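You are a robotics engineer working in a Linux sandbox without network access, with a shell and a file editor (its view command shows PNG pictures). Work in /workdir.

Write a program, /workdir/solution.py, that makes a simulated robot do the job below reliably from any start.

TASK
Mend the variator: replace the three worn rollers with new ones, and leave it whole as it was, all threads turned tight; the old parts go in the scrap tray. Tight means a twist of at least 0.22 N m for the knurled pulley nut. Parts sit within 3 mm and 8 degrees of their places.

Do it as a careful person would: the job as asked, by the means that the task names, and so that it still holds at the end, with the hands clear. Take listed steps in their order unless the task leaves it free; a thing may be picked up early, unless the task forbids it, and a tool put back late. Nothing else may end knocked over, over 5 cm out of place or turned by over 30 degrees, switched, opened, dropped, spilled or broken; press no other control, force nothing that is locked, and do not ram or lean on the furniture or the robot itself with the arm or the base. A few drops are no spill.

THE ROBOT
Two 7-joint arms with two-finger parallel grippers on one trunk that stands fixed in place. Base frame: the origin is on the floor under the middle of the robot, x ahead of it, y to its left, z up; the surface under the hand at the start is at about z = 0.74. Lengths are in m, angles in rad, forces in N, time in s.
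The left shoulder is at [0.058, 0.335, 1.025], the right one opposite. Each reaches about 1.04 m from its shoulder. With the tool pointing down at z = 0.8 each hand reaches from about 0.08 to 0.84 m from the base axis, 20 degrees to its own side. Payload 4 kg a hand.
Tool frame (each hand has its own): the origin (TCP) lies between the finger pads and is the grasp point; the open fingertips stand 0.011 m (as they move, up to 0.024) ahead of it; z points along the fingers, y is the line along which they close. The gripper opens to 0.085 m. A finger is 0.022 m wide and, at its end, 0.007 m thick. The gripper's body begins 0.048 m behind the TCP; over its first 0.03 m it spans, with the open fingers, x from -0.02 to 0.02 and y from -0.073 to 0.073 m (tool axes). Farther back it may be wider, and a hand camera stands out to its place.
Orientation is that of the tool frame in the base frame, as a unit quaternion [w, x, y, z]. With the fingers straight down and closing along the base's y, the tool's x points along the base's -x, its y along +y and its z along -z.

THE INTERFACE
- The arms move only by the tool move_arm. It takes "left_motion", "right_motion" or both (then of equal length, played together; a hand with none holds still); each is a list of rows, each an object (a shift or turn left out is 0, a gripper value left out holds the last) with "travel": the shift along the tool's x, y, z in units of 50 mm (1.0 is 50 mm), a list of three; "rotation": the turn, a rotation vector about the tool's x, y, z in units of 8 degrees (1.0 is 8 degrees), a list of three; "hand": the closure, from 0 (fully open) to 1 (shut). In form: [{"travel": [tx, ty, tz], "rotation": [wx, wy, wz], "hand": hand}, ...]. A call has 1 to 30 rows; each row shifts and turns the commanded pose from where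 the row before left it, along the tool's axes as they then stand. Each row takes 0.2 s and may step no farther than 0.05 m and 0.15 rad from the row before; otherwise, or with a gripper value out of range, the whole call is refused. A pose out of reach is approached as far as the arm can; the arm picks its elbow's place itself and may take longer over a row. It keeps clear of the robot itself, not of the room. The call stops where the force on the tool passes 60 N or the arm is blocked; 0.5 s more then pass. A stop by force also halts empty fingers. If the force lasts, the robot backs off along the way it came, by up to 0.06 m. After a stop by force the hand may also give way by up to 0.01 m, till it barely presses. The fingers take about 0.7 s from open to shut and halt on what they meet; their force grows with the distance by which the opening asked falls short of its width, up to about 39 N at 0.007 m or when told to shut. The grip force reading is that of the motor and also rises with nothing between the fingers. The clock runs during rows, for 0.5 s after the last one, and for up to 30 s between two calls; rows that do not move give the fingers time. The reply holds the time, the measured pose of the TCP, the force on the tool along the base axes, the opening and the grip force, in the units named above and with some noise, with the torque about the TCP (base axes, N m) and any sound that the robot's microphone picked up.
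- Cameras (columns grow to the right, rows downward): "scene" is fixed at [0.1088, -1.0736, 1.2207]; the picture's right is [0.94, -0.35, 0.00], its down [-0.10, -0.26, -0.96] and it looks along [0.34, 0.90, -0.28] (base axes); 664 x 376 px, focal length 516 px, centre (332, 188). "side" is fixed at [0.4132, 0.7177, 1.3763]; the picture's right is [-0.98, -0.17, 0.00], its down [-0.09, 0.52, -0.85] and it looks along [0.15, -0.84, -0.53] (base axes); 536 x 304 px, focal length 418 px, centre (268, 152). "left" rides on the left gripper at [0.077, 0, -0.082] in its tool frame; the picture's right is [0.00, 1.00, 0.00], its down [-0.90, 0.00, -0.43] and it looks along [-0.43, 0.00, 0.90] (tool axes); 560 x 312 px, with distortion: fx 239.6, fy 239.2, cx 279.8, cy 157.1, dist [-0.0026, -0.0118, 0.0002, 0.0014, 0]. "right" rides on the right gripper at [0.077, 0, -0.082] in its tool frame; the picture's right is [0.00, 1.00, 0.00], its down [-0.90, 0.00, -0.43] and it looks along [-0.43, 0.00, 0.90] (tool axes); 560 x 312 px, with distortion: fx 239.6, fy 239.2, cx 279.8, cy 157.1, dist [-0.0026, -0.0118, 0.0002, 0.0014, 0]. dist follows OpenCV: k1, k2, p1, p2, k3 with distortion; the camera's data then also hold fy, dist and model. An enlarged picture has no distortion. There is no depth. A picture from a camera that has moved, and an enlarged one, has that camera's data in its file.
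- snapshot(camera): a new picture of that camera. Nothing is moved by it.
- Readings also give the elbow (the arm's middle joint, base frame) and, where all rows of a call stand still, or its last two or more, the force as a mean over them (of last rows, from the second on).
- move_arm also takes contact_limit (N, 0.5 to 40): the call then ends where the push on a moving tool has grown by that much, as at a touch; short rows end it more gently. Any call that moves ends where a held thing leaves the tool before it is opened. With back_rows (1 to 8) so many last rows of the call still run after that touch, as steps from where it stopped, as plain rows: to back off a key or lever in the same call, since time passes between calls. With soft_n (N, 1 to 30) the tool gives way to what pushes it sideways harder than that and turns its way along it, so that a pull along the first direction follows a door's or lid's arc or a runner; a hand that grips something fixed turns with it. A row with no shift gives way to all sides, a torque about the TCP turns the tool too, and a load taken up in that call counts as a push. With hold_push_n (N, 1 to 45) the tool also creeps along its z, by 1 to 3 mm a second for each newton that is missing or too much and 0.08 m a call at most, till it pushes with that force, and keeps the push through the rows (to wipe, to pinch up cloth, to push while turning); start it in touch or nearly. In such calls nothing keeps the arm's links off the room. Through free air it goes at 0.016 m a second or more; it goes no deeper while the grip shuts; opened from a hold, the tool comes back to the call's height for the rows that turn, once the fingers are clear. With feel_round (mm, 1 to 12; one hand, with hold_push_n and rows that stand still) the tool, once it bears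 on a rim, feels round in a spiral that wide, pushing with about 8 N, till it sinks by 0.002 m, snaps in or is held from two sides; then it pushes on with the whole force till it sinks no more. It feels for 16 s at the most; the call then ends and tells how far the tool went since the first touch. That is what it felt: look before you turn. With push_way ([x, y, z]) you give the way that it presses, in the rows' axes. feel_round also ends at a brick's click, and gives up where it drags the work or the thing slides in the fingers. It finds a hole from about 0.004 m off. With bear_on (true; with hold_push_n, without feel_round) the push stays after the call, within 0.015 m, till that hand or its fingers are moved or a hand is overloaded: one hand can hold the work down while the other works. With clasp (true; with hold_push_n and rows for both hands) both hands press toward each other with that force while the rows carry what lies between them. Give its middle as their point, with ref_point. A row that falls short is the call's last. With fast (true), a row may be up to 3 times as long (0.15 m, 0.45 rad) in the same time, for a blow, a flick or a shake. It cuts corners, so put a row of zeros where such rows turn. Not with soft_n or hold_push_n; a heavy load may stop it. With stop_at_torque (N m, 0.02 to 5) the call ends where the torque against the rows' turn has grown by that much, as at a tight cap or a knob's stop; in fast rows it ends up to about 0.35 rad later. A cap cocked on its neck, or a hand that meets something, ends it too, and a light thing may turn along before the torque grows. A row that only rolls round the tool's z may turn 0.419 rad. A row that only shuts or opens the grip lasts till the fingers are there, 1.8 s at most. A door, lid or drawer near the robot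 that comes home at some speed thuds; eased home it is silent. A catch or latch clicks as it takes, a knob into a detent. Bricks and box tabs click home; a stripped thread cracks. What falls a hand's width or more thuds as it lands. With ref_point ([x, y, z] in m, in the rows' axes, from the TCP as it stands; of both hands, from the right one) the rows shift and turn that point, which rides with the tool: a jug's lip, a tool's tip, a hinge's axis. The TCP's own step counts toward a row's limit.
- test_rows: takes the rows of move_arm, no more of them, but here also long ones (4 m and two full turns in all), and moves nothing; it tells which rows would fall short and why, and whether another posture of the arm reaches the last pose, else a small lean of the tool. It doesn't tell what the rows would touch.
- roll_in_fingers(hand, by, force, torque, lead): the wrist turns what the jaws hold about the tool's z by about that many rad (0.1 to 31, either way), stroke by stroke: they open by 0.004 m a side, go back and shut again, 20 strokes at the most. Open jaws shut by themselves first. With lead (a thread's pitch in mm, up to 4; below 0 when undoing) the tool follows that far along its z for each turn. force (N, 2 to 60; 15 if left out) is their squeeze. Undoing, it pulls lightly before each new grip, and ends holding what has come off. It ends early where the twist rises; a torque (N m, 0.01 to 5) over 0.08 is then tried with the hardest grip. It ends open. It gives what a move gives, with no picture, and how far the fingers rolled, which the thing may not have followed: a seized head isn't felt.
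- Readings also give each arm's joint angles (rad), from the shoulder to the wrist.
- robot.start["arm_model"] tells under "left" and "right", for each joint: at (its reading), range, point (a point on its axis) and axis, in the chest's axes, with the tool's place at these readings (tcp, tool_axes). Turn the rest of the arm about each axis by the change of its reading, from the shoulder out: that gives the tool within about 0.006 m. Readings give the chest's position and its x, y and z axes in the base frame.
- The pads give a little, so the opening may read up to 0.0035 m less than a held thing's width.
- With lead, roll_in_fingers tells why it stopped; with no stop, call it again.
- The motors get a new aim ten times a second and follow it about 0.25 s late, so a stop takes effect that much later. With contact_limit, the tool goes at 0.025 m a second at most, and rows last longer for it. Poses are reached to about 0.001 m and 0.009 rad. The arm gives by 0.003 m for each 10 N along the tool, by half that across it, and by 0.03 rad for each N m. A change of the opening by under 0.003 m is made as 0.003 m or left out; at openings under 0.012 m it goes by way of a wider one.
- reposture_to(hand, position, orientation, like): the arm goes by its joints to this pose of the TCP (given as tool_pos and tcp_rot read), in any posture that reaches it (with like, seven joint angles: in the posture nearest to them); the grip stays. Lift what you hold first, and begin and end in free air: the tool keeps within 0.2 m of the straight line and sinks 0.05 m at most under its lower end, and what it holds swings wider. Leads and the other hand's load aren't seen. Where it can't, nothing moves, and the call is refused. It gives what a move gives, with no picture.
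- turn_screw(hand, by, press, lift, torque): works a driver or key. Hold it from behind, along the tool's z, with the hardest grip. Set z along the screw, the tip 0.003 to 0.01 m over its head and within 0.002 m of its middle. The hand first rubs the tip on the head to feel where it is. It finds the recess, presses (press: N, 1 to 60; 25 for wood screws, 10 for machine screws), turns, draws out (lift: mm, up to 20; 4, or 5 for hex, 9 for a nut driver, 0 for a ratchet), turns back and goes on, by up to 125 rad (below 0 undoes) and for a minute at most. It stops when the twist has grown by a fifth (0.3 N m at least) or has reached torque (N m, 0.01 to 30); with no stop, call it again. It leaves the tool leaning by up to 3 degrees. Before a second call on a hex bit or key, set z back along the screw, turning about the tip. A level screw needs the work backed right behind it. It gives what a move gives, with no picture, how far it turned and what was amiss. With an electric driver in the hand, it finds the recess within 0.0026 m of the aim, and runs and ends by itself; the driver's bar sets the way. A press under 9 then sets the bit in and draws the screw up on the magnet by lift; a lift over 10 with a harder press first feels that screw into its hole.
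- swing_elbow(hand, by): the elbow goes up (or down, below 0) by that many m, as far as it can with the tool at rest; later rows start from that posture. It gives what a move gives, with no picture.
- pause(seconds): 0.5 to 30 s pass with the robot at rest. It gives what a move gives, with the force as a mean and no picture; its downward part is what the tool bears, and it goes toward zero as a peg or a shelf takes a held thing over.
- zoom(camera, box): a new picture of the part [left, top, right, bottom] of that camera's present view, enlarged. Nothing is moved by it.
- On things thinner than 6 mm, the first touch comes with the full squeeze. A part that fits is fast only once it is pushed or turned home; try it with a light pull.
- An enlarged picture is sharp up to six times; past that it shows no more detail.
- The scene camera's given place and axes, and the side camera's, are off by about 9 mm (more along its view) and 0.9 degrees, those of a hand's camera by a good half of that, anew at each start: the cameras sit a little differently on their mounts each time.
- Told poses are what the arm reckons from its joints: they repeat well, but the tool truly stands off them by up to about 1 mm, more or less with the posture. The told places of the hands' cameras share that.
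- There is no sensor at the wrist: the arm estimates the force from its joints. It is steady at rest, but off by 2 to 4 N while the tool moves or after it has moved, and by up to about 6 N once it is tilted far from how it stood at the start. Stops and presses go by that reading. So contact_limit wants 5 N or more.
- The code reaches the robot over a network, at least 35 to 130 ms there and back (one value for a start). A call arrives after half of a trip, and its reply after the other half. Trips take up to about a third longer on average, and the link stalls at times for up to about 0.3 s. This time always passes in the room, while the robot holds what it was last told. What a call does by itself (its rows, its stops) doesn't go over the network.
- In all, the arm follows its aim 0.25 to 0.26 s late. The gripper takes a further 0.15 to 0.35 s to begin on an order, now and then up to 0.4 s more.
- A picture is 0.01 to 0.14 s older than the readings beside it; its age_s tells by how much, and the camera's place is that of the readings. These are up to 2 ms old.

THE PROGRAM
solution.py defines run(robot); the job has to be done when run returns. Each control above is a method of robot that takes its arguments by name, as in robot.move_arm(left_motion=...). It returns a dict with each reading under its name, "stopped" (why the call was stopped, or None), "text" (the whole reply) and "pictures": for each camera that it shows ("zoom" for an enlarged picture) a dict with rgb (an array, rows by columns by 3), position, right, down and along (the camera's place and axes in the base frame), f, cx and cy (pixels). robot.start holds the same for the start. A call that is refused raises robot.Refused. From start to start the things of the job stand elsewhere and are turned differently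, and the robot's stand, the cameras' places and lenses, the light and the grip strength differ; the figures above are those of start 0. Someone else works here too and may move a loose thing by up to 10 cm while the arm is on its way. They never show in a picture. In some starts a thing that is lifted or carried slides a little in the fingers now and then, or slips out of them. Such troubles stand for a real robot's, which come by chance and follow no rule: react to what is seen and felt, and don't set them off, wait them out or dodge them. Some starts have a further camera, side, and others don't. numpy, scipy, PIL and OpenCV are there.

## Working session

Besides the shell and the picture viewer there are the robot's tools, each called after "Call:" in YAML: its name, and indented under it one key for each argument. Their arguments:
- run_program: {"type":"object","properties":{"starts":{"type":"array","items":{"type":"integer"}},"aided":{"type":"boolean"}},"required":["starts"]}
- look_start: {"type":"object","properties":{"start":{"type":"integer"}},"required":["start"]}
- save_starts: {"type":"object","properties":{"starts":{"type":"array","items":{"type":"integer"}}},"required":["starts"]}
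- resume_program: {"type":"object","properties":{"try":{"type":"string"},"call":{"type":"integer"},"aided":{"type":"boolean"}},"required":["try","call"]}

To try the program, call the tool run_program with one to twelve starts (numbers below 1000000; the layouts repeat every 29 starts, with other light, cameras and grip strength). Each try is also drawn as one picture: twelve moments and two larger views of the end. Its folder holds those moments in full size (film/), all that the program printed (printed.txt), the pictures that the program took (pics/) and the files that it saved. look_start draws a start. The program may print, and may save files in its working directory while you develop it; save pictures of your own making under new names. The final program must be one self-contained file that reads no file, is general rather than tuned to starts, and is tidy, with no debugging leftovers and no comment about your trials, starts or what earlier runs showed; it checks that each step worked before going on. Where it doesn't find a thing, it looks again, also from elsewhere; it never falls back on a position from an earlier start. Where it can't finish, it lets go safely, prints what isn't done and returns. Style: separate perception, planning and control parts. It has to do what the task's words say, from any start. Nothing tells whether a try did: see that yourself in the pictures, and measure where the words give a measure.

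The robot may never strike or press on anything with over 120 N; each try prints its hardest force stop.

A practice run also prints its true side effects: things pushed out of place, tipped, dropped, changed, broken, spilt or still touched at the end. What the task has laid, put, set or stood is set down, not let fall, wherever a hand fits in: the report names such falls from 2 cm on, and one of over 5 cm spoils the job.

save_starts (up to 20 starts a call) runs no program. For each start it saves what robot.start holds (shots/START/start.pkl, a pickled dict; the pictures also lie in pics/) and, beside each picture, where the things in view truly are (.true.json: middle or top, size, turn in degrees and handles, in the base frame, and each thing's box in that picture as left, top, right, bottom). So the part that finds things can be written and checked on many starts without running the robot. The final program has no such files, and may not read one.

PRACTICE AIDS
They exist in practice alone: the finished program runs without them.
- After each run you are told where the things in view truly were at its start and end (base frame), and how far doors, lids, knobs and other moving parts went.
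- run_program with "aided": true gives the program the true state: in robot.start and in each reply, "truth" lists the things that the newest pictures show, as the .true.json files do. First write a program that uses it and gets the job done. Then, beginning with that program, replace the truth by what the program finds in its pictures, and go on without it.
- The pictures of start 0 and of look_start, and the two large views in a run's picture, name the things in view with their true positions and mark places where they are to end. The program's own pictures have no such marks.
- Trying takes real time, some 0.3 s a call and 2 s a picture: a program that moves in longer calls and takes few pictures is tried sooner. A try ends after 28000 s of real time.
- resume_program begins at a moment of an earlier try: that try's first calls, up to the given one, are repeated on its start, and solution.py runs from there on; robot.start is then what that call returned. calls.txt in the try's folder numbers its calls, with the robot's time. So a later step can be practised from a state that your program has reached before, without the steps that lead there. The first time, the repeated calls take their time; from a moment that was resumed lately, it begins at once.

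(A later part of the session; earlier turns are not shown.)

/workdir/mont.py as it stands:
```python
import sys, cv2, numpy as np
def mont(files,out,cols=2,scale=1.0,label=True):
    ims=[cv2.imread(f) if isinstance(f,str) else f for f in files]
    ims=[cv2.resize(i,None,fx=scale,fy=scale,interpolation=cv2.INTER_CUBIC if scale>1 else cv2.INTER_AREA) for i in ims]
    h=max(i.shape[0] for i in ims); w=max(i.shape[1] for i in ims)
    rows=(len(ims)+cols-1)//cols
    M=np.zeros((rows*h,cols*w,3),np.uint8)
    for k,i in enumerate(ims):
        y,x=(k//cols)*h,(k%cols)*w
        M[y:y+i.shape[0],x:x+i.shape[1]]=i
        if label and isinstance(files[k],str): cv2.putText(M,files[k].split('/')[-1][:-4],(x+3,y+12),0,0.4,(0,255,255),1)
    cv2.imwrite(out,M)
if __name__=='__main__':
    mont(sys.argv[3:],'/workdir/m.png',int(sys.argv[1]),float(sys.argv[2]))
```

```bash
cd /workdir; wc -l src/*.py; cat src/a_geom.py src/b_percep.py
```

```text
   259 src/a_geom.py
   679 src/b_percep.py
   296 src/c_plan.py
   160 src/d_control.py
   542 src/e_job.py
   181 src/z_dev.py
  2117 total
"""Mend the variator: take off nut and ramp plate, swap the worn rollers for new ones, close it up tight.

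The file has five parts: geometry, perception, planning, control and the job itself.
Lengths are in metres, angles in radians, forces in newtons.
"""
from collections import Counter
from contextlib import suppress
from dataclasses import dataclass
from functools import lru_cache
from itertools import product

import cv2
import numpy as np
from scipy import ndimage
from scipy.spatial.transform import Rotation

# ======================================================================================
# Geometry: the shapes of the parts and of the hand
# ======================================================================================

BENCH_Z = 0.74

# The variator. Its frame lies in the middle of its foot, with x toward a guide post.
FOOT_HALF, FOOT_TOP = 0.070, 0.009
BOLT_AT, BOLT_R, BOLT_TOP = 0.0596, 0.0051, 0.014
RIM_R, RIM_INNER_R, RIM_BOTTOM, RIM_TOP = 0.0623, 0.0583, 0.044, 0.0597
WALL_INNER, WALL_OUTER, WALL_TOP = 0.0097, 0.0127, 0.059
BOSS_R, BOSS_TOP = 0.013, 0.074
SHAFT_R, STUD_R, STUD_TOP = 0.008, 0.005, 0.1035
POST_AT, POST_TOP = 0.055, 0.083
POST_ANGLES = np.radians([0, 120, 240])
SLOT_ANGLES = np.radians([30, 90, 150, 210, 270, 330])
SLOT_AT, SLOT_Z = 0.038, 0.0614

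# The ramp plate and the nut. Their frames lie in the middle of their undersides.
PLATE_R, PLATE_TOP = 0.0575, 0.003
SLIDE_FROM, SLIDE_TO, SLIDE_HALF, SLIDE_TOP = 0.0444, 0.058, 0.0076, 0.0053
HUB_R, BORE_R, HUB_TOP = 0.0157, 0.0085, 0.017
NUT_R, NUT_HOLE_R, NUT_TOP = 0.0168, 0.00635, 0.014
NUT_SEAT = BOSS_TOP + HUB_TOP
THREAD_PITCH, THREAD_LENGTH = 0.00125, 0.008

# A roller's frame lies in its middle, with z along its axis.
ROLLER_R, ROLLER_HALF = 0.0115, 0.009
TRAY_HALF, TRAY_TOP, TRAY_FLOOR = np.array([0.065, 0.045]), 0.028, 0.004
CRADLE_TOP = 0.010
LEAFLET_SLOPE = np.radians(57)

FULL_OPENING = 0.085
UP = np.array([0.0, 0.0, 1.0])
FINGERS_DOWN = np.diag([-1.0, 1.0, -1.0])


class Trouble(Exception):
    """A step did not work."""


def rotation(vector):
    return cv2.Rodrigues(np.array(vector, float))[0]


def rotation_vector(matrix):
    return Rotation.from_matrix(matrix).as_rotvec()


def unit(vector):
    return vector / np.linalg.norm(vector, axis=-1, keepdims=True)


def heading(angle):
    return np.array([np.cos(angle), np.sin(angle), 0.0])


def bearing(vector):
    return np.arctan2(vector[1], vector[0])


def wrapped(angle, period=2 * np.pi):
    return (angle + period / 2) % period - period / 2


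def apart(a, b):
    """Horizontal distance."""
    return np.linalg.norm((np.asarray(a)[..., :2] - np.asarray(b)[..., :2]), axis=-1)


def attitude(yaw):
    """The tool pointing down, turned by yaw."""
    return rotation(yaw * UP) @ FINGERS_DOWN


def tilt_and_yaw(matrix):
    """Splits a tool attitude into the shortest tilt from straight down and a yaw."""
    axis = np.cross(-UP, matrix[:, 2])
    size = np.linalg.norm(axis)
    tilt = axis * (np.arctan2(size, -matrix[2, 2]) / size) if size > 1e-9 else axis
    return tilt, bearing(-(rotation(-tilt) @ matrix)[:, 0])


class Pose:
    """A place p and an attitude R."""

    def __init__(self, p=(0, 0, 0), R=None):
        self.p = np.array(p, float)
        self.R = np.eye(3) if R is None else R

    @classmethod
    def upright(cls, p, yaw=0.0):
        return cls(p, rotation(yaw * UP))

    @property
    def yaw(self):
        return bearing(self.R[:, 0])

    @property
    def tilt(self):
        """The angle of z from the vertical, either way up."""
        return np.arccos(min(1.0, abs(self.R[2, 2])))

    def __call__(self, points):
        return np.asarray(points, float) @ self.R.T + self.p

    def __matmul__(self, other):
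        return Pose(self(other.p), self.R @ other.R)

    def local(self, points):
        return (np.asarray(points, float) - self.p) @ self.R

    def inverse(self):
        return Pose(-self.p @ self.R, self.R.T)

    def shifted(self, shift):
        return Pose(self.p + shift, self.R)

    def nudged(self, step, axes=np.eye(3)):
        """Shifted by step[:3] and turned by step[3:], both taken along the given axes."""
        return Pose(self.p + axes @ step[:3], rotation(axes @ step[3:]) @ self.R)


@dataclass
class Solid:
    """A box, or with is_round a cylinder about its z."""
    pose: Pose
    half: np.ndarray
    is_round: bool = False

    @classmethod
    def box(cls, low, high):
        low, high = np.array(low, float), np.array(high, float)
        return cls(Pose((low + high) / 2), abs(high - low) / 2)

    @classmethod
    def drum(cls, radius, bottom, top):
        return cls(Pose((bottom + top) / 2 * UP), np.array([radius, radius, (top - bottom) / 2]), True)

    def at(self, frame):
        return Solid(frame @ self.pose, self.half, self.is_round)

    def gap(self, points):
        """Distance from the surface, below zero inside."""
        q = abs(self.pose.local(points))
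        if self.is_round:
            q = np.stack([np.hypot(q[:, 0], q[:, 1]), q[:, 2]], 1) - self.half[1:]
        else:
            q = q - self.half

    def corners(self, margin=0.0):
        if self.is_round:
            shape = [heading(a) + z * UP for z in (-1, 1) for a in np.arange(32) * np.pi / 16]
        else:
            shape = list(product((-1, 1), repeat=3))
        return self.pose(np.array(shape) * (self.half + margin))

    def skin(self, spacing):
        """Points spread over the surface."""
        if self.is_round:
            return self.corners()
        sides = [np.linspace(-1, 1, int(2 * h / spacing) + 2) for h in self.half]
        grid = np.array(list(product(*sides)))
        return self.pose(grid[abs(grid).max(1) > 0.999] * self.half)


def placed(solids, frame):
    return [solid.at(frame) for solid in solids]


ROLLER_SOLID = Solid.drum(ROLLER_R, -ROLLER_HALF, ROLLER_HALF)
TRAY_SOLID = Solid.box([*-TRAY_HALF, 0], [*TRAY_HALF, TRAY_TOP])
TRAY_WALLS = [Solid.box([*(s * (TRAY_HALF - 0.004) * w - TRAY_HALF * (1 - w)), 0],
                        [*(s * TRAY_HALF * w + TRAY_HALF * (1 - w)), TRAY_TOP])
              for s in (-1, 1) for w in np.eye(2)]
PART_SOLIDS = {
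    "new roller": [ROLLER_SOLID],
    "worn roller": [ROLLER_SOLID],
    "nut": [Solid.drum(NUT_R, 0, NUT_TOP)],
    "plate": [Solid.drum(PLATE_R + 0.001, 0, SLIDE_TOP), Solid.drum(HUB_R, 0, HUB_TOP)],
}
SIZE = {"new roller": 0.015, "worn roller": 0.015, "nut": NUT_R, "plate": PLATE_R}
VARIATOR_SOLIDS = [
    Solid.box([-FOOT_HALF, -FOOT_HALF, 0], [FOOT_HALF, FOOT_HALF, FOOT_TOP]),
    Solid.drum(0.02, 0, RIM_BOTTOM),
    Solid.drum(RIM_R, RIM_BOTTOM, RIM_TOP),
    Solid.drum(BOSS_R, RIM_TOP, BOSS_TOP),
    Solid.drum(SHAFT_R, BOSS_TOP, STUD_TOP),
    *[Solid.drum(0.006, 0, BOLT_TOP).at(Pose([x * BOLT_AT, y * BOLT_AT, 0])) for x, y in product((-1, 1), repeat=2)],
    *[Solid.box([POST_AT - 0.005, -0.0035, RIM_TOP], [POST_AT + 0.006, 0.0035, POST_TOP]).at(Pose.upright([0, 0, 0], a))
      for a in POST_ANGLES],
]


def fingertip(opening):
    """How far the fingertips stand ahead of the TCP: the fingers swing on links."""
    return np.sqrt(0.057 ** 2 - (opening / 2 - 0.0055) ** 2) - 0.0326


def finger_solids(opening):
    """Pads, their backs, knuckles, links and palm, in the tool frame."""
    tip, y = fingertip(opening), opening / 2
    solids = [Solid.box([-0.02, -0.043, -0.08], [0.02, 0.043, -0.048])]
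    for s in (-1, 1):
        solids += [Solid.box([-0.011, s * y, tip - 0.038], [0.011, s * (y + 0.0075), tip]),
                   Solid.box([-0.0075, s * (y + 0.0075), tip - 0.04], [0.0075, s * (y + 0.0135), tip - 0.005]),
                   Solid.box([-0.015, s * y, tip - 0.058], [0.015, s * (y + 0.031), tip - 0.038]),
                   Solid.box([-0.02, s * min(y, 0.02), -0.056], [0.02, s * (y + 0.018), tip - 0.058]),
                   Solid.box([-0.014, s * 0.02, -0.056], [0.014, s * min(y + 0.041, 0.075), tip - 0.058]),
                   Solid.box([-0.014, s * 0.02, -0.098], [0.014, s * max(0.068, y + 0.031), -0.056])]
    return solids


@lru_cache(maxsize=None)
def hand_points(opening):
    """Points on the whole hand, with its camera and wrist, in the tool frame."""
    rest = [Solid.box([-0.06, -0.018, -0.127], [-0.037, 0.018, -0.087]),
            Solid.box([0.069, -0.014, -0.124], [0.104, 0.014, -0.089]),
            Solid.box([0.04, -0.045, -0.175], [0.078, 0.045, -0.145]),
            Solid.drum(0.038, -0.11, -0.08), Solid.drum(0.046, -0.2, -0.145)]
    return np.vstack([s.skin(0.007 if s.pose.p[2] > -0.03 else 0.012) for s in finger_solids(opening) + rest])


@dataclass(eq=False)
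class Part:
    """A loose part: a key of PART_SOLIDS and where it is."""
    kind: str
    pose: Pose

    @property
    def solids(self):
        return placed(PART_SOLIDS[self.kind], self.pose)

    @property
    def middle(self):
        return self.solids[0].pose.p

    @property
    def points(self):
        return np.vstack([solid.corners() for solid in self.solids])


# ======================================================================================
# Perception: pictures, colours, and fits of the known shapes to them
# ======================================================================================

class Eye:
    """A hand camera: its told mount, the error of that mount, and the bench's colour in it.

    fingers is where the camera shows the real tool, from the told one.
    """

    def __init__(self, picture, tool):
        self.told_mount = tool.inverse() @ camera_pose(picture)
        self.error, self.fingers = Pose(), Pose()
        self.calibrated = False
        self.size = np.array(picture["rgb"].shape[1::-1], float)
        self.f, self.centre = picture["f"], np.array([picture["cx"], picture["cy"]])
        self.bench_colour = commonest_colour(picture["rgb"])

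    @property
    def mount(self):
        return self.fingers.inverse() @ self.told_mount

    def box_round(self, tool, point, radius):
        """The part of the present view that shows a ball round the point."""
        q = (tool @ self.mount @ self.error).local(point)
        slant = np.linalg.norm(q) / q[2]
        half = self.size / 2 * np.clip(2 * self.f * radius * slant / q[2] / self.size[1], 0.2, 1)
        middle = np.clip(self.centre + self.f * q[:2] / q[2], half, self.size - half)
        return [float(v) for v in (*(middle - half), *(middle + half))]


def camera_pose(picture):
    u, _, vt = np.linalg.svd(np.stack([picture["right"], picture["down"], picture["along"]], 1))
    return Pose(picture["position"], u @ vt)


def commonest_colour(rgb):
    """The colour of the bench, which fills most of a hand camera's picture."""
    pixels = cv2.blur(rgb.astype(np.float32), (5, 5))[::4, ::4].reshape(-1, 3) + 4
    pixels = pixels[pixels[:, 1] > 45]
    hue = np.log(pixels[:, ::2] / pixels[:, 1:2])
    counts, u, v = np.histogram2d(*hue.T, bins=np.arange(-1, 1, 0.02))
    i, j = np.unravel_index(np.argmax(ndimage.gaussian_filter(counts, 1)), counts.shape)
    return np.median(pixels[np.linalg.norm(hue - [u[i] + 0.01, v[j] + 0.01], axis=1) < 0.05], 0)


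class View:
    """One undistorted picture of a hand camera. Colours are taken relative to the bench's."""

    def __init__(self, picture, eye, tcp, opening):
        """The camera's place is reckoned from the told TCP, which is what the arm is steered by."""
        told_tool = Pose(tcp, camera_pose(picture).R @ eye.told_mount.R.T)
        self.eye, self.opening = eye, opening
        self.told, self.tool = told_tool @ eye.told_mount, told_tool @ eye.fingers
        self.f, self.centre = picture["f"], np.array([picture["cx"], picture["cy"]]) - 0.5
        self.image = (cv2.GaussianBlur(picture["rgb"].astype(np.float32), (0, 0), 0.9) + 4) / eye.bench_colour
        self.shape = self.image.shape[:2]
        log = np.log(self.image)
        self.red, self.blue, self.light = log[..., 0] - log[..., 1], log[..., 2] - log[..., 1], log[..., 1]
        self.hand = self.cover(placed(finger_solids(opening), self.tool), 0.001 if eye.calibrated else 0.007)

    @property
    def camera(self):
        return self.told @ self.eye.error

    def project(self, points, camera=None):
        q = (camera or self.camera).local(points)
        return q[..., :2] / np.maximum(q[..., 2:], 0.005) * self.f + self.centre

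    def on_level(self, pixel, z):
        """Where the ray through a pixel meets the level z, or None if it does not go down."""
        camera = self.camera
        ray = camera.R @ [*((pixel - self.centre) / self.f), 1]
        return camera.p + ray * (z - camera.p[2]) / ray[2] if ray[2] < -0.1 else None

    def pixel_size(self, point):
        return self.camera.local(point)[2] / self.f

    def cover(self, solids, margin=0.0):
        """The pixels that the solids take up."""
        mask = np.zeros(self.shape, np.uint8)
        for solid in solids:
            pixels = np.clip(self.project(solid.corners(margin)), -9999, 9999)
            cv2.fillConvexPoly(mask, cv2.convexHull(pixels.round().astype(np.int32)), 1)
        return mask > 0

    def read(self, image, points):
        """The image's values at the points; zero outside the picture."""
        x, y = np.moveaxis(self.project(points).round().astype(int), -1, 0)
        inside = (x >= 0) & (x < self.shape[1]) & (y >= 0) & (y < self.shape[0])
        return image[y * inside, x * inside] * inside

    def colour(self, name):
        """The pixels that have the colour of the named stuff."""
        red, blue, light = self.red, self.blue, self.light
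        grey = (abs(red + 0.12) < 0.13) & (abs(blue - 0.14) < 0.16) & (blue - red > 0.11)
        brassy = blue + 1.5 * red < -0.17
        return ~self.hand & {
            "bench": lambda: (np.hypot(red, blue) < 0.075) & (light > -0.9),
            "foot": lambda: (abs(red + 0.45) < 0.17) & (abs(blue - 0.35) < 0.15),
            "tray": lambda: (red > 0.45) & (blue < 0.3),
            "cradle": lambda: (abs(red - 0.1) < 0.1) & (abs(blue + 0.24) < 0.13) & ~brassy,
            "paper": lambda: grey & (light > 0.1),
            "plate": lambda: grey,
            "nut": lambda: brassy & (abs(red) < 0.25) & (abs(blue + 0.5) < 0.4),
            "sound roller": lambda: blue < -0.65,
            "new roller": lambda: (blue > 0.5) & (red < -0.25),
            "worn roller": lambda: grey & (light < -0.2),
            "scrap": lambda: (abs(red) < 0.3) & (abs(blue - 0.13) < 0.25),
        }[name]()


def blobs(mask, least=6):
    """The connected pieces of a mask, each as an array of pixels (x, y)."""
    labels, _ = ndimage.label(mask, np.ones((3, 3)))
    pieces = []
    for number, (rows, columns) in enumerate(ndimage.find_objects(labels), 1):
        y, x = np.nonzero(labels[rows, columns] == number)
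< truncated lines 386-664 >
...5, 0.05, rise, lean, lean, pose.tilt])
                         for pose in starts), key=lambda fit: fit[1]))
    least = min(misfit for _, misfit in fits)
    pose = next(pose for pose, misfit in fits if misfit < least + 0.00025)
    return Pose(pose.p, pose.R @ rotation([np.pi * (pose.R[2, 2] < 0), 0, 0])) @ solid.pose.inverse() \
        if least < 0.0012 else None


def fit_tray(view, bench_z):
    """The tray's pose if the picture shows all of it, else None."""
    for blob in blobs(ndimage.binary_closing(view.colour("tray"), iterations=2), 300):
        middle = view.on_level(blob.mean(0), bench_z + TRAY_TOP / 2)
        if middle is None or not 0.004 < len(blob) * view.pixel_size(middle) ** 2 < 0.02:
            continue
        pose, misfit = min((fit_silhouette([(view, blob)], TRAY_SOLID.corners(-0.001),
                                           Pose.upright([*middle[:2], bench_z], yaw), [0.05, 0.05, 0, 0, 0, 1])
                            for yaw in np.arange(4) * np.pi / 4), key=lambda fit: fit[1])
        if misfit < 0.003:
            return pose
    return None


def slot_contents(views, variator):
    """What each channel of the open variator holds: a kind of roller, or None."""
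    contents = []
    for angle in SLOT_ANGLES:
        back = [[SLOT_AT + ROLLER_R * np.sin(a), y, SLOT_Z + ROLLER_R * np.cos(a)]
                for a in np.linspace(-0.7, 0.7, 7) for y in np.linspace(-0.005, 0.005, 5)]
        points = (variator @ Pose.upright([0, 0, 0], angle))(back)
        seen = sum(view.read(~view.hand, points).sum() for view in views)
        share = {kind: sum(view.read(view.colour(kind), points).sum() for view in views) / max(seen, 1)
                 for kind in ("sound roller", "new roller", "worn roller")}
        kind = max(share, key=share.get)
        contents.append(kind if share[kind] > 0.5 else None)
    return contents


# ---- Any part: on the bench and in the fingers -----------------------------------------


def flat_yaws(kind):
    return np.radians(np.arange(-60, 60, 3)) if kind == "plate" else [0.0]


def spot_plate(view, mask, level):
    """The pose of the plate if it lies at about that level within the mask, else None."""
    best, most = None, 0.55
    for blob in blobs(ndimage.binary_opening(view.colour("plate") & mask), 40):
        points = [view.on_level(pixel, level) for pixel in blob[::7]]
        cells, counts = np.unique(np.round([p[:2] / PLATE_R for p in points if p is not None]), axis=0,
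                                  return_counts=True)
        for cell in cells[counts > 0.3 * counts.max(initial=0)]:
            pose, _ = match_outline(view, PLATE_OUTLINE, Pose([*cell * PLATE_R, level]), 0.046, flat_yaws("plate"))
            pose = fit_outline([view], PLATE_OUTLINE, pose, [0.005, 0.005, 0.005, 0.05, 0.05, 0.05])
            share = agreement([view], PLATE_OUTLINE, pose)
            if share > most:
                best, most = Pose.upright(view.on_level(view.project(pose.p), level), pose.yaw), share
    return best


def locate_flat(part, views):
    """The pose of the nut or the plate if it lies level near its last place, else None."""
    outline, poses = FLAT_OUTLINES[part.kind], []
    for view in views:
        pose, _ = match_outline(view, outline, Pose.upright(part.pose.p, part.pose.yaw), 0.02, flat_yaws(part.kind))
        pose = Pose.upright(view.on_level(view.project(pose.p), part.pose.p[2]), pose.yaw)
        poses.append(fit_outline(views, outline, pose, [0.003, 0.003, 0.002, 0, 0, 0.05 * (part.kind == "plate")]))
    pose = max(poses, key=lambda p: agreement(views, outline, p))
    return pose if agreement(views, outline, pose) > 0.7 else None


def locate(part, views, bench_z):
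    """The pose of a loose part near its last place, or None."""
    pose = locate_flat(part, views) if part.kind in FLAT_OUTLINES else None
    if pose or part.kind == "plate":
        return pose
    sightings = [(view, silhouette(view, part)) for view in views]
    if any(pixels is None for _, pixels in sightings):
        return None
    return fit_drum(sightings, part.kind, part.middle, bench_z)


def locate_again(part, view):
    """The pose of a part that should not have moved, or None if it has."""
    spread = [0.002, 0.002, 0, 0, 0, 0.03 * (part.kind == "plate" or part.pose.tilt > 0.5)]
    if part.kind == "plate" or part.kind == "nut" and part.pose.tilt < 0.01:
        pose = fit_outline([view], FLAT_OUTLINES[part.kind], part.pose, spread)
        return pose if agreement([view], FLAT_OUTLINES[part.kind], pose) > 0.5 else None
    pixels = silhouette(view, part)
    if pixels is None:
        return None
    pose, misfit = fit_silhouette([(view, pixels)], PART_SOLIDS[part.kind][0].corners(), part.pose, spread)
    return pose if misfit < 0.0012 and apart(pose.p, part.pose.p) < 0.003 else None


def looks_free(view, ground, point, radius):
    """Whether the disc round the point is bench, or tray, as far as it is in sight. Deep shadow tells nothing."""
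    points = point + np.array([r * radius * heading(a) for r in (0.3, 0.65, 1) for a in np.arange(24) * np.pi / 12])
    other = ~view.hand & ~view.colour(ground) & (np.hypot(view.red, view.blue) > 0.075 + 0.1 * (view.light < -0.5))
    return view.read(other, points).sum() < 10


def turn_between(part, pose):
    return rotation_vector(pose.R @ part.pose.R.T)[2]


def locate_held(held, view):
    """The pose of a held part in the tool frame, or None. It can slide and swing only between the pads."""
    guess = view.tool @ held.pose
    if held.kind in FLAT_OUTLINES:
        outline, axes, poses = FLAT_OUTLINES[held.kind], view.tool.R, []
        yaws = np.linspace(-0.06, 0.06, 9) if held.kind == "plate" else [0.0]
        for swing in (0, -0.12, 0.12):
            start, _ = match_outline(view, outline, guess.nudged(np.array([0, 0, 0, 0, swing, 0]), axes), 0.008, yaws,
                                     np.linspace(-0.006, 0.006, 5))
            start = start.shifted(-axes[:, 1] * view.tool.local(start.p)[1])
            spread = [0.004, 0.0005, 0.004, 0.003, 0.03, 0.02 * (held.kind == "plate")]
            poses.append(fit_outline([view], outline, start, spread, axes=axes))
        pose = max(poses, key=lambda p: agreement([view], outline, p) - 0.3 * p.tilt)
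        return view.tool.inverse() @ pose if agreement([view], outline, pose) > 0.5 else None
    pixels = silhouette(view, Part(held.kind, guess))
    if pixels is None:
        return None
    pose, _ = fit_silhouette([(view, pixels)], ROLLER_SOLID.corners(), guess, [0.002, 0, 0.002, 0, 0, 0], view.tool.R,
                             np.array([[0.0, 1.0], [0.0, -1.0]]))
    return view.tool.inverse() @ pose


# ---- The scene: what the pictures so far have shown ------------------------------------

class Scene:
    """Where things are on the bench. Every wide view brings it up to date."""

    CELL = 0.004

    def __init__(self):
        self.bench_z = BENCH_Z
        self.variator = None
        self.fitted = ["plate", "nut"]
        self.channels = None
        self.tray = None
        self.leaflet = None
        self.parts = []
        self.shunned = []               # places where setting something down went wrong
        x, y = np.meshgrid(np.arange(0.1, 1.1, self.CELL), np.arange(-0.8, 0.8, self.CELL), indexing="ij")
        self.cells = np.stack([x, y, np.full_like(x, BENCH_Z)], -1)
        self.bare = np.zeros(x.shape, bool)
        self.seen = np.zeros(x.shape, bool)
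        self.cradles = np.zeros(x.shape, bool)
        self.to_cradles = self.distance_map(self.cradles)

    def seat(self, kind):
        """Where the plate or the nut belongs."""
        return self.variator.shifted((BOSS_TOP if kind == "plate" else NUT_SEAT) * UP)

    def slot(self, index):
        """Where a roller belongs."""
        angle = self.variator.yaw + SLOT_ANGLES[index]
        return lying(self.variator.p + SLOT_AT * heading(angle) + SLOT_Z * UP, angle + np.pi / 2)

    def outline(self):
        return [OPEN_OUTLINE, COVERED_OUTLINE, WHOLE_OUTLINE][len(self.fitted)]

    def loose(self, kind):
        return [part for part in self.parts if part.kind == kind]

    def in_tray(self, point):
        return self.tray is not None and bool((abs(self.tray.local(point)[:2]) < TRAY_HALF).all())

    def variator_solids(self):
        if self.variator is None:
            return []
        rollers = [ROLLER_SOLID.at(self.slot(i)) for i in range(6)
                   if not self.fitted and (self.channels is None or self.channels[i])]
        return placed(VARIATOR_SOLIDS, self.variator) + rollers + [
            solid for kind in self.fitted for solid in Part(kind, self.seat(kind)).solids]

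    def solids(self, but=None):
        return (self.variator_solids() + (placed(TRAY_WALLS, self.tray) if self.tray else [])
                + ([self.leaflet] if self.leaflet else [])
                + [solid for part in self.parts if part is not but for solid in part.solids])

    def distance_map(self, mask):
        """A function that gives the horizontal distance of points from the cells of the mask."""
        distance = ndimage.distance_transform_edt(~mask) * self.CELL if mask.any() else np.ones(mask.shape)

        def at(points):
            index = (np.atleast_2d(points)[:, :2] - self.cells[0, 0, :2]) / self.CELL
            return ndimage.map_coordinates(distance, index.T, order=1, mode="nearest")
        return at

    def unseen(self, point):
        """Whether some of the open bench round the point has not been in view."""
        cells = self.cells[~self.seen & (apart(self.cells, point) < 0.055)]
        for solid in self.variator_solids()[:1] + ([self.leaflet] if self.leaflet else []):
            cells = cells[solid.gap(cells) > 0.012]
        return len(cells) * self.CELL ** 2 > 0.0006

    def note(self, view, missing=()):
        """Takes in a wide view. The plate is looked for only if it is missing."""
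        self.note_leaflet(view)
        self.tray = fit_tray(view, self.bench_z) or self.tray
        tall = self.variator_solids() + ([self.leaflet] if self.leaflet else [])
        open_view = ~view.hand & ~view.cover(tall, 0.002)
        self.note_bench(view, open_view)
        pose = spot_plate(view, open_view, self.bench_z) if "plate" in missing else None
        self.parts += [Part("plate", pose)] if pose else []
        for kind in ("new roller", "worn roller", "nut"):
            if kind != "nut" or kind in missing or self.loose(kind):
                self.note_drums(view, open_view, kind)

    def note_bench(self, view, open_view):
        seen = view.read(open_view, self.cells) & self.steep(view, self.cells)
        self.bare[seen] = view.read(ndimage.binary_closing(view.colour("bench"), border_value=1), self.cells[seen])
        self.cradles[seen] = view.read(view.colour("cradle"), self.cells[seen] + 0.005 * UP)
        self.cradles = ndimage.binary_opening(self.cradles, np.ones((3, 3)))
        self.to_cradles = self.distance_map(self.cradles)
        self.seen |= seen

    def note_leaflet(self, view):
        """Finds the lower edge of the leaflet beyond the variator and takes it for a slanting wall."""
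        if self.leaflet is not None:
            return
        paper, bench = view.colour("paper"), view.colour("bench")
        ahead, along = np.meshgrid(np.arange(0.09, 0.4, 0.002), np.arange(-0.35, 0.35, 0.005), indexing="ij")
        strips, best = np.stack([ahead, along, 0 * ahead], -1), 0.15
        for yaw in np.radians(np.arange(-30, 30.1, 1.5)):
            frame = Pose.upright(self.variator.p, yaw)
            length = (view.read(bench, frame(strips))[:-4] & view.read(paper, frame(strips))[4:]).sum(1) * 0.005
            length = ndimage.uniform_filter1d(length, 3)
            if length.max() > best:
                best = length.max()
                edge = Pose(frame([ahead[np.argmax(length) + 2, 0], 0, 0]),
                            frame.R @ rotation([0, np.pi / 2 - LEAFLET_SLOPE, 0]))
                self.leaflet = Solid.box([0, -0.5, 0], [0.3, 0.5, 0.33]).at(edge)

    def note_drums(self, view, open_view, kind):
        """Moves, adds and drops rollers of a kind, or the nut, as far as the view shows their places."""
        mask = view.colour(kind)
        if kind == "worn roller":
            in_tray = view.cover([TRAY_SOLID.at(self.tray)] if self.tray else [], -0.006)
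            plates = view.cover([solid for part in self.loose("plate") for solid in part.solids], 0.004)
            mask = (mask | in_tray & view.colour("scrap")) & open_view & ~plates
        found = [point for blob in blobs(ndimage.binary_fill_holes(ndimage.binary_opening(mask)), 12)
                 for point in self.drums_in(view, blob, kind)]
        for part in self.loose(kind):
            distances = [apart(point, part.middle) for point in found]
            in_view = view.read(open_view, part.points).all() and self.steep(view, part.middle)
            if distances and min(distances) < 0.016:
                point = found.pop(int(np.argmin(distances)))
                if min(distances) > 0.006 and in_view:
                    part.pose = part.pose.shifted(point - part.middle)
            elif in_view:
                self.parts.remove(part)
        self.parts += [Part(kind, Pose(point - PART_SOLIDS[kind][0].pose.p)) for point in found
                       if self.steep(view, point)]

    @staticmethod
    def steep(view, points):
        """Whether the camera looks down on the points steeply enough to place them."""
        sight = points - view.camera.p
        return apart(sight, [0, 0]) < -1.3 * sight[..., 2]

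    def drums_in(self, view, blob, kind):
        """The middles of the rollers, or of the nut, that a patch of their colour can be."""
        level = self.bench_z + (NUT_TOP / 2 if kind == "nut" else ROLLER_R)
        point = view.on_level(blob.mean(0), level)
        if point is None or apart(view.on_level(blob.mean(0), self.bench_z + SLOT_Z), self.variator.p) < RIM_R:
            return []
        scale = view.pixel_size(point)
        area = len(blob) * scale ** 3 / np.linalg.norm(point - view.camera.p) * view.f
        printed = self.leaflet is not None and self.leaflet.pose.local(point)[0] > -0.005
        if printed or not 1.2e-4 < area < 1.8e-3 or np.ptp(blob, axis=0).max() * scale > 0.08:
            return []
        if kind == "nut":
            return [point] * int(area > 2.5e-4)
        if kind == "worn roller" and not self.in_tray(point):
            ring = point + 0.026 * np.array([heading(a) for a in np.arange(24) * np.pi / 12])
            if view.read(view.colour("bench") | view.colour("tray") | view.colour("cradle"), ring).mean() < 0.55:
                return []
        along = np.linalg.svd(blob - blob.mean(0), full_matrices=False)[2][0]
        pieces = np.array_split(blob[np.argsort(blob @ along)], max(1, round(area / 4.9e-4)))
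        return [view.on_level(piece.mean(0), level) for piece in pieces]
```

```bash
cd /workdir; cat t5.py; cat dv.py
```

```text
from dv import *
import time
r=Run('016_start57'); s=Scene(); s.variator=r.variator; s.bench_z=s.variator.p[2]; s.fitted=['plate']
s.note(r.view(60),['nut']); print([(p.kind,p.middle.round(3)) for p in s.parts])
nut=s.loose('nut')[0]; vs=[r.view(255),r.view(257)]; t=time.time(); p=locate(nut,vs,s.bench_z); nut.pose=p; print(nut.middle,p.R[:,2],time.time()-t, vs[0].truth['knurled pulley nut'])
print(locate_again(nut,vs[0]).p-p.p)
import pickle
st=pickle.load(open('shots/28/start.pkl','rb')); reach=Reach(st['arm_model']['left'],Pose(st['chest position'],np.array(st['chest axes']).T))
pl=Planner(s,reach,r.eyes['left']); print('top',pl.top_grasp(nut)); g=pl.rim_grasp(nut); print(g.tool.p,g.tool.R[:,2],g.opening)
if nut.pose.R[:,2]@g.tool.R[:,2]>0: nut.pose=nut.pose@Pose(NUT_TOP*UP,FINGERS_DOWN)
held=Part('nut',g.tool.inverse()@nut.pose); s.parts.remove(nut); t=time.time(); q=pl.free_spot(held,g.tool,0.042,reach); print(q.p,q.R[:,2],(q@held.pose).p,(q@held.pose).R[:,2],time.time()-t)
for n,m in ((136,138),(157,159),(177,179)):
    vs=[r.view(n),r.view(m)]; tr=min(vs[0].truth['blue roller'],key=lambda t:np.linalg.norm(vs[0].project(np.array(t['centre']))-[280,156]))
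    t=time.time(); p=locate(Part('new roller',Pose(tr['centre'])),vs,s.bench_z); print(p.p-tr['centre'],p.R[:,2],tr['yaw'],time.time()-t)
# offline access to the views of a dev run
import pickle, json, sys
from mont import mont
exec(open('/workdir/src/a_geom.py').read()+open('/workdir/src/b_percep.py').read()+open('/workdir/src/c_plan.py').read())
np.set_printoptions(precision=4,suppress=True,linewidth=170)
class Run:
    def __init__(s,d):
        s.d='/workdir/runs/'+d; s.k=pickle.load(open(s.d+'/views.pkl','rb')); s.meta={v['n']:v for v in s.k['views']}
        s.eyes={}
        import glob; s.files=dict(zip([v['n'] for v in s.k['views']],sorted(glob.glob(s.d+'/pics/*_zoom.png'),key=lambda f:int(f.split('/')[-1].split('_')[0]))))
        for side,e in s.k['eyes'].items():
            eye=Eye.__new__(Eye); eye.told_mount=Pose(*e['mount']); eye.bench_colour=e['colour']; eye.f=e['f']; eye.centre=e['centre']; eye.size=e['size']; eye.calibrated=True
            last=[v for v in s.k['views'] if v['side']==side][-1]; eye.error=Pose(*last['error']); eye.fingers=Pose(last.get('fingers',[0,0,0])); s.eyes[side]=eye
        s.variator=Pose(*s.k['variator']) if s.k['variator'] else None
    def pic(s,n):
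        j=json.load(open(s.files[n][:-3]+'json')); j=j.get('camera',j)
        p={k:(np.array(v) if isinstance(v,list) else v) for k,v in j.items()}; p['rgb']=cv2.imread(s.files[n])[...,::-1]; return p
    def view(s,n):
        m=s.meta[n]; p=s.pic(n); e=s.eyes[m['side']]; v=View(p,e,m['tcp'] if 'tcp' in m else (camera_pose(p)@e.told_mount.inverse()).p,m['opening']); v.rgb=p['rgb']; v.n=n; v.truth=m['truth']
        v.held=m['held'] and Part(m['held'][0],Pose(*m['held'][1:])); return v
def draw(v,outline=None,pose=None,k=2,solids=()):
    im=cv2.resize(v.rgb[...,::-1].copy(),None,fx=k,fy=k,interpolation=cv2.INTER_CUBIC)
    if outline is not None:
        e=find_edges(v,outline,pose,3); px=v.project(pose(e[0])); err=((px-e[1])*e[2]).sum(1)
        tol=max(1.0,0.0004/v.pixel_size(pose.p))
        for p,g,x in zip(px,e[3],err): cv2.circle(im,tuple(((p+.5)*k-.5).round().astype(int).tolist()),1,(0,255,0) if g and abs(x)<tol else (0,0,255) if g else (255,0,255),-1)
    for so in solids: cv2.polylines(im,[cv2.convexHull(((v.project(so.corners())+.5)*k-.5).round().astype(np.int32))],True,(0,255,255),1)
    cv2.putText(im,str(v.n),(3,14),0,.5,(0,255,255),1)
    return im
```

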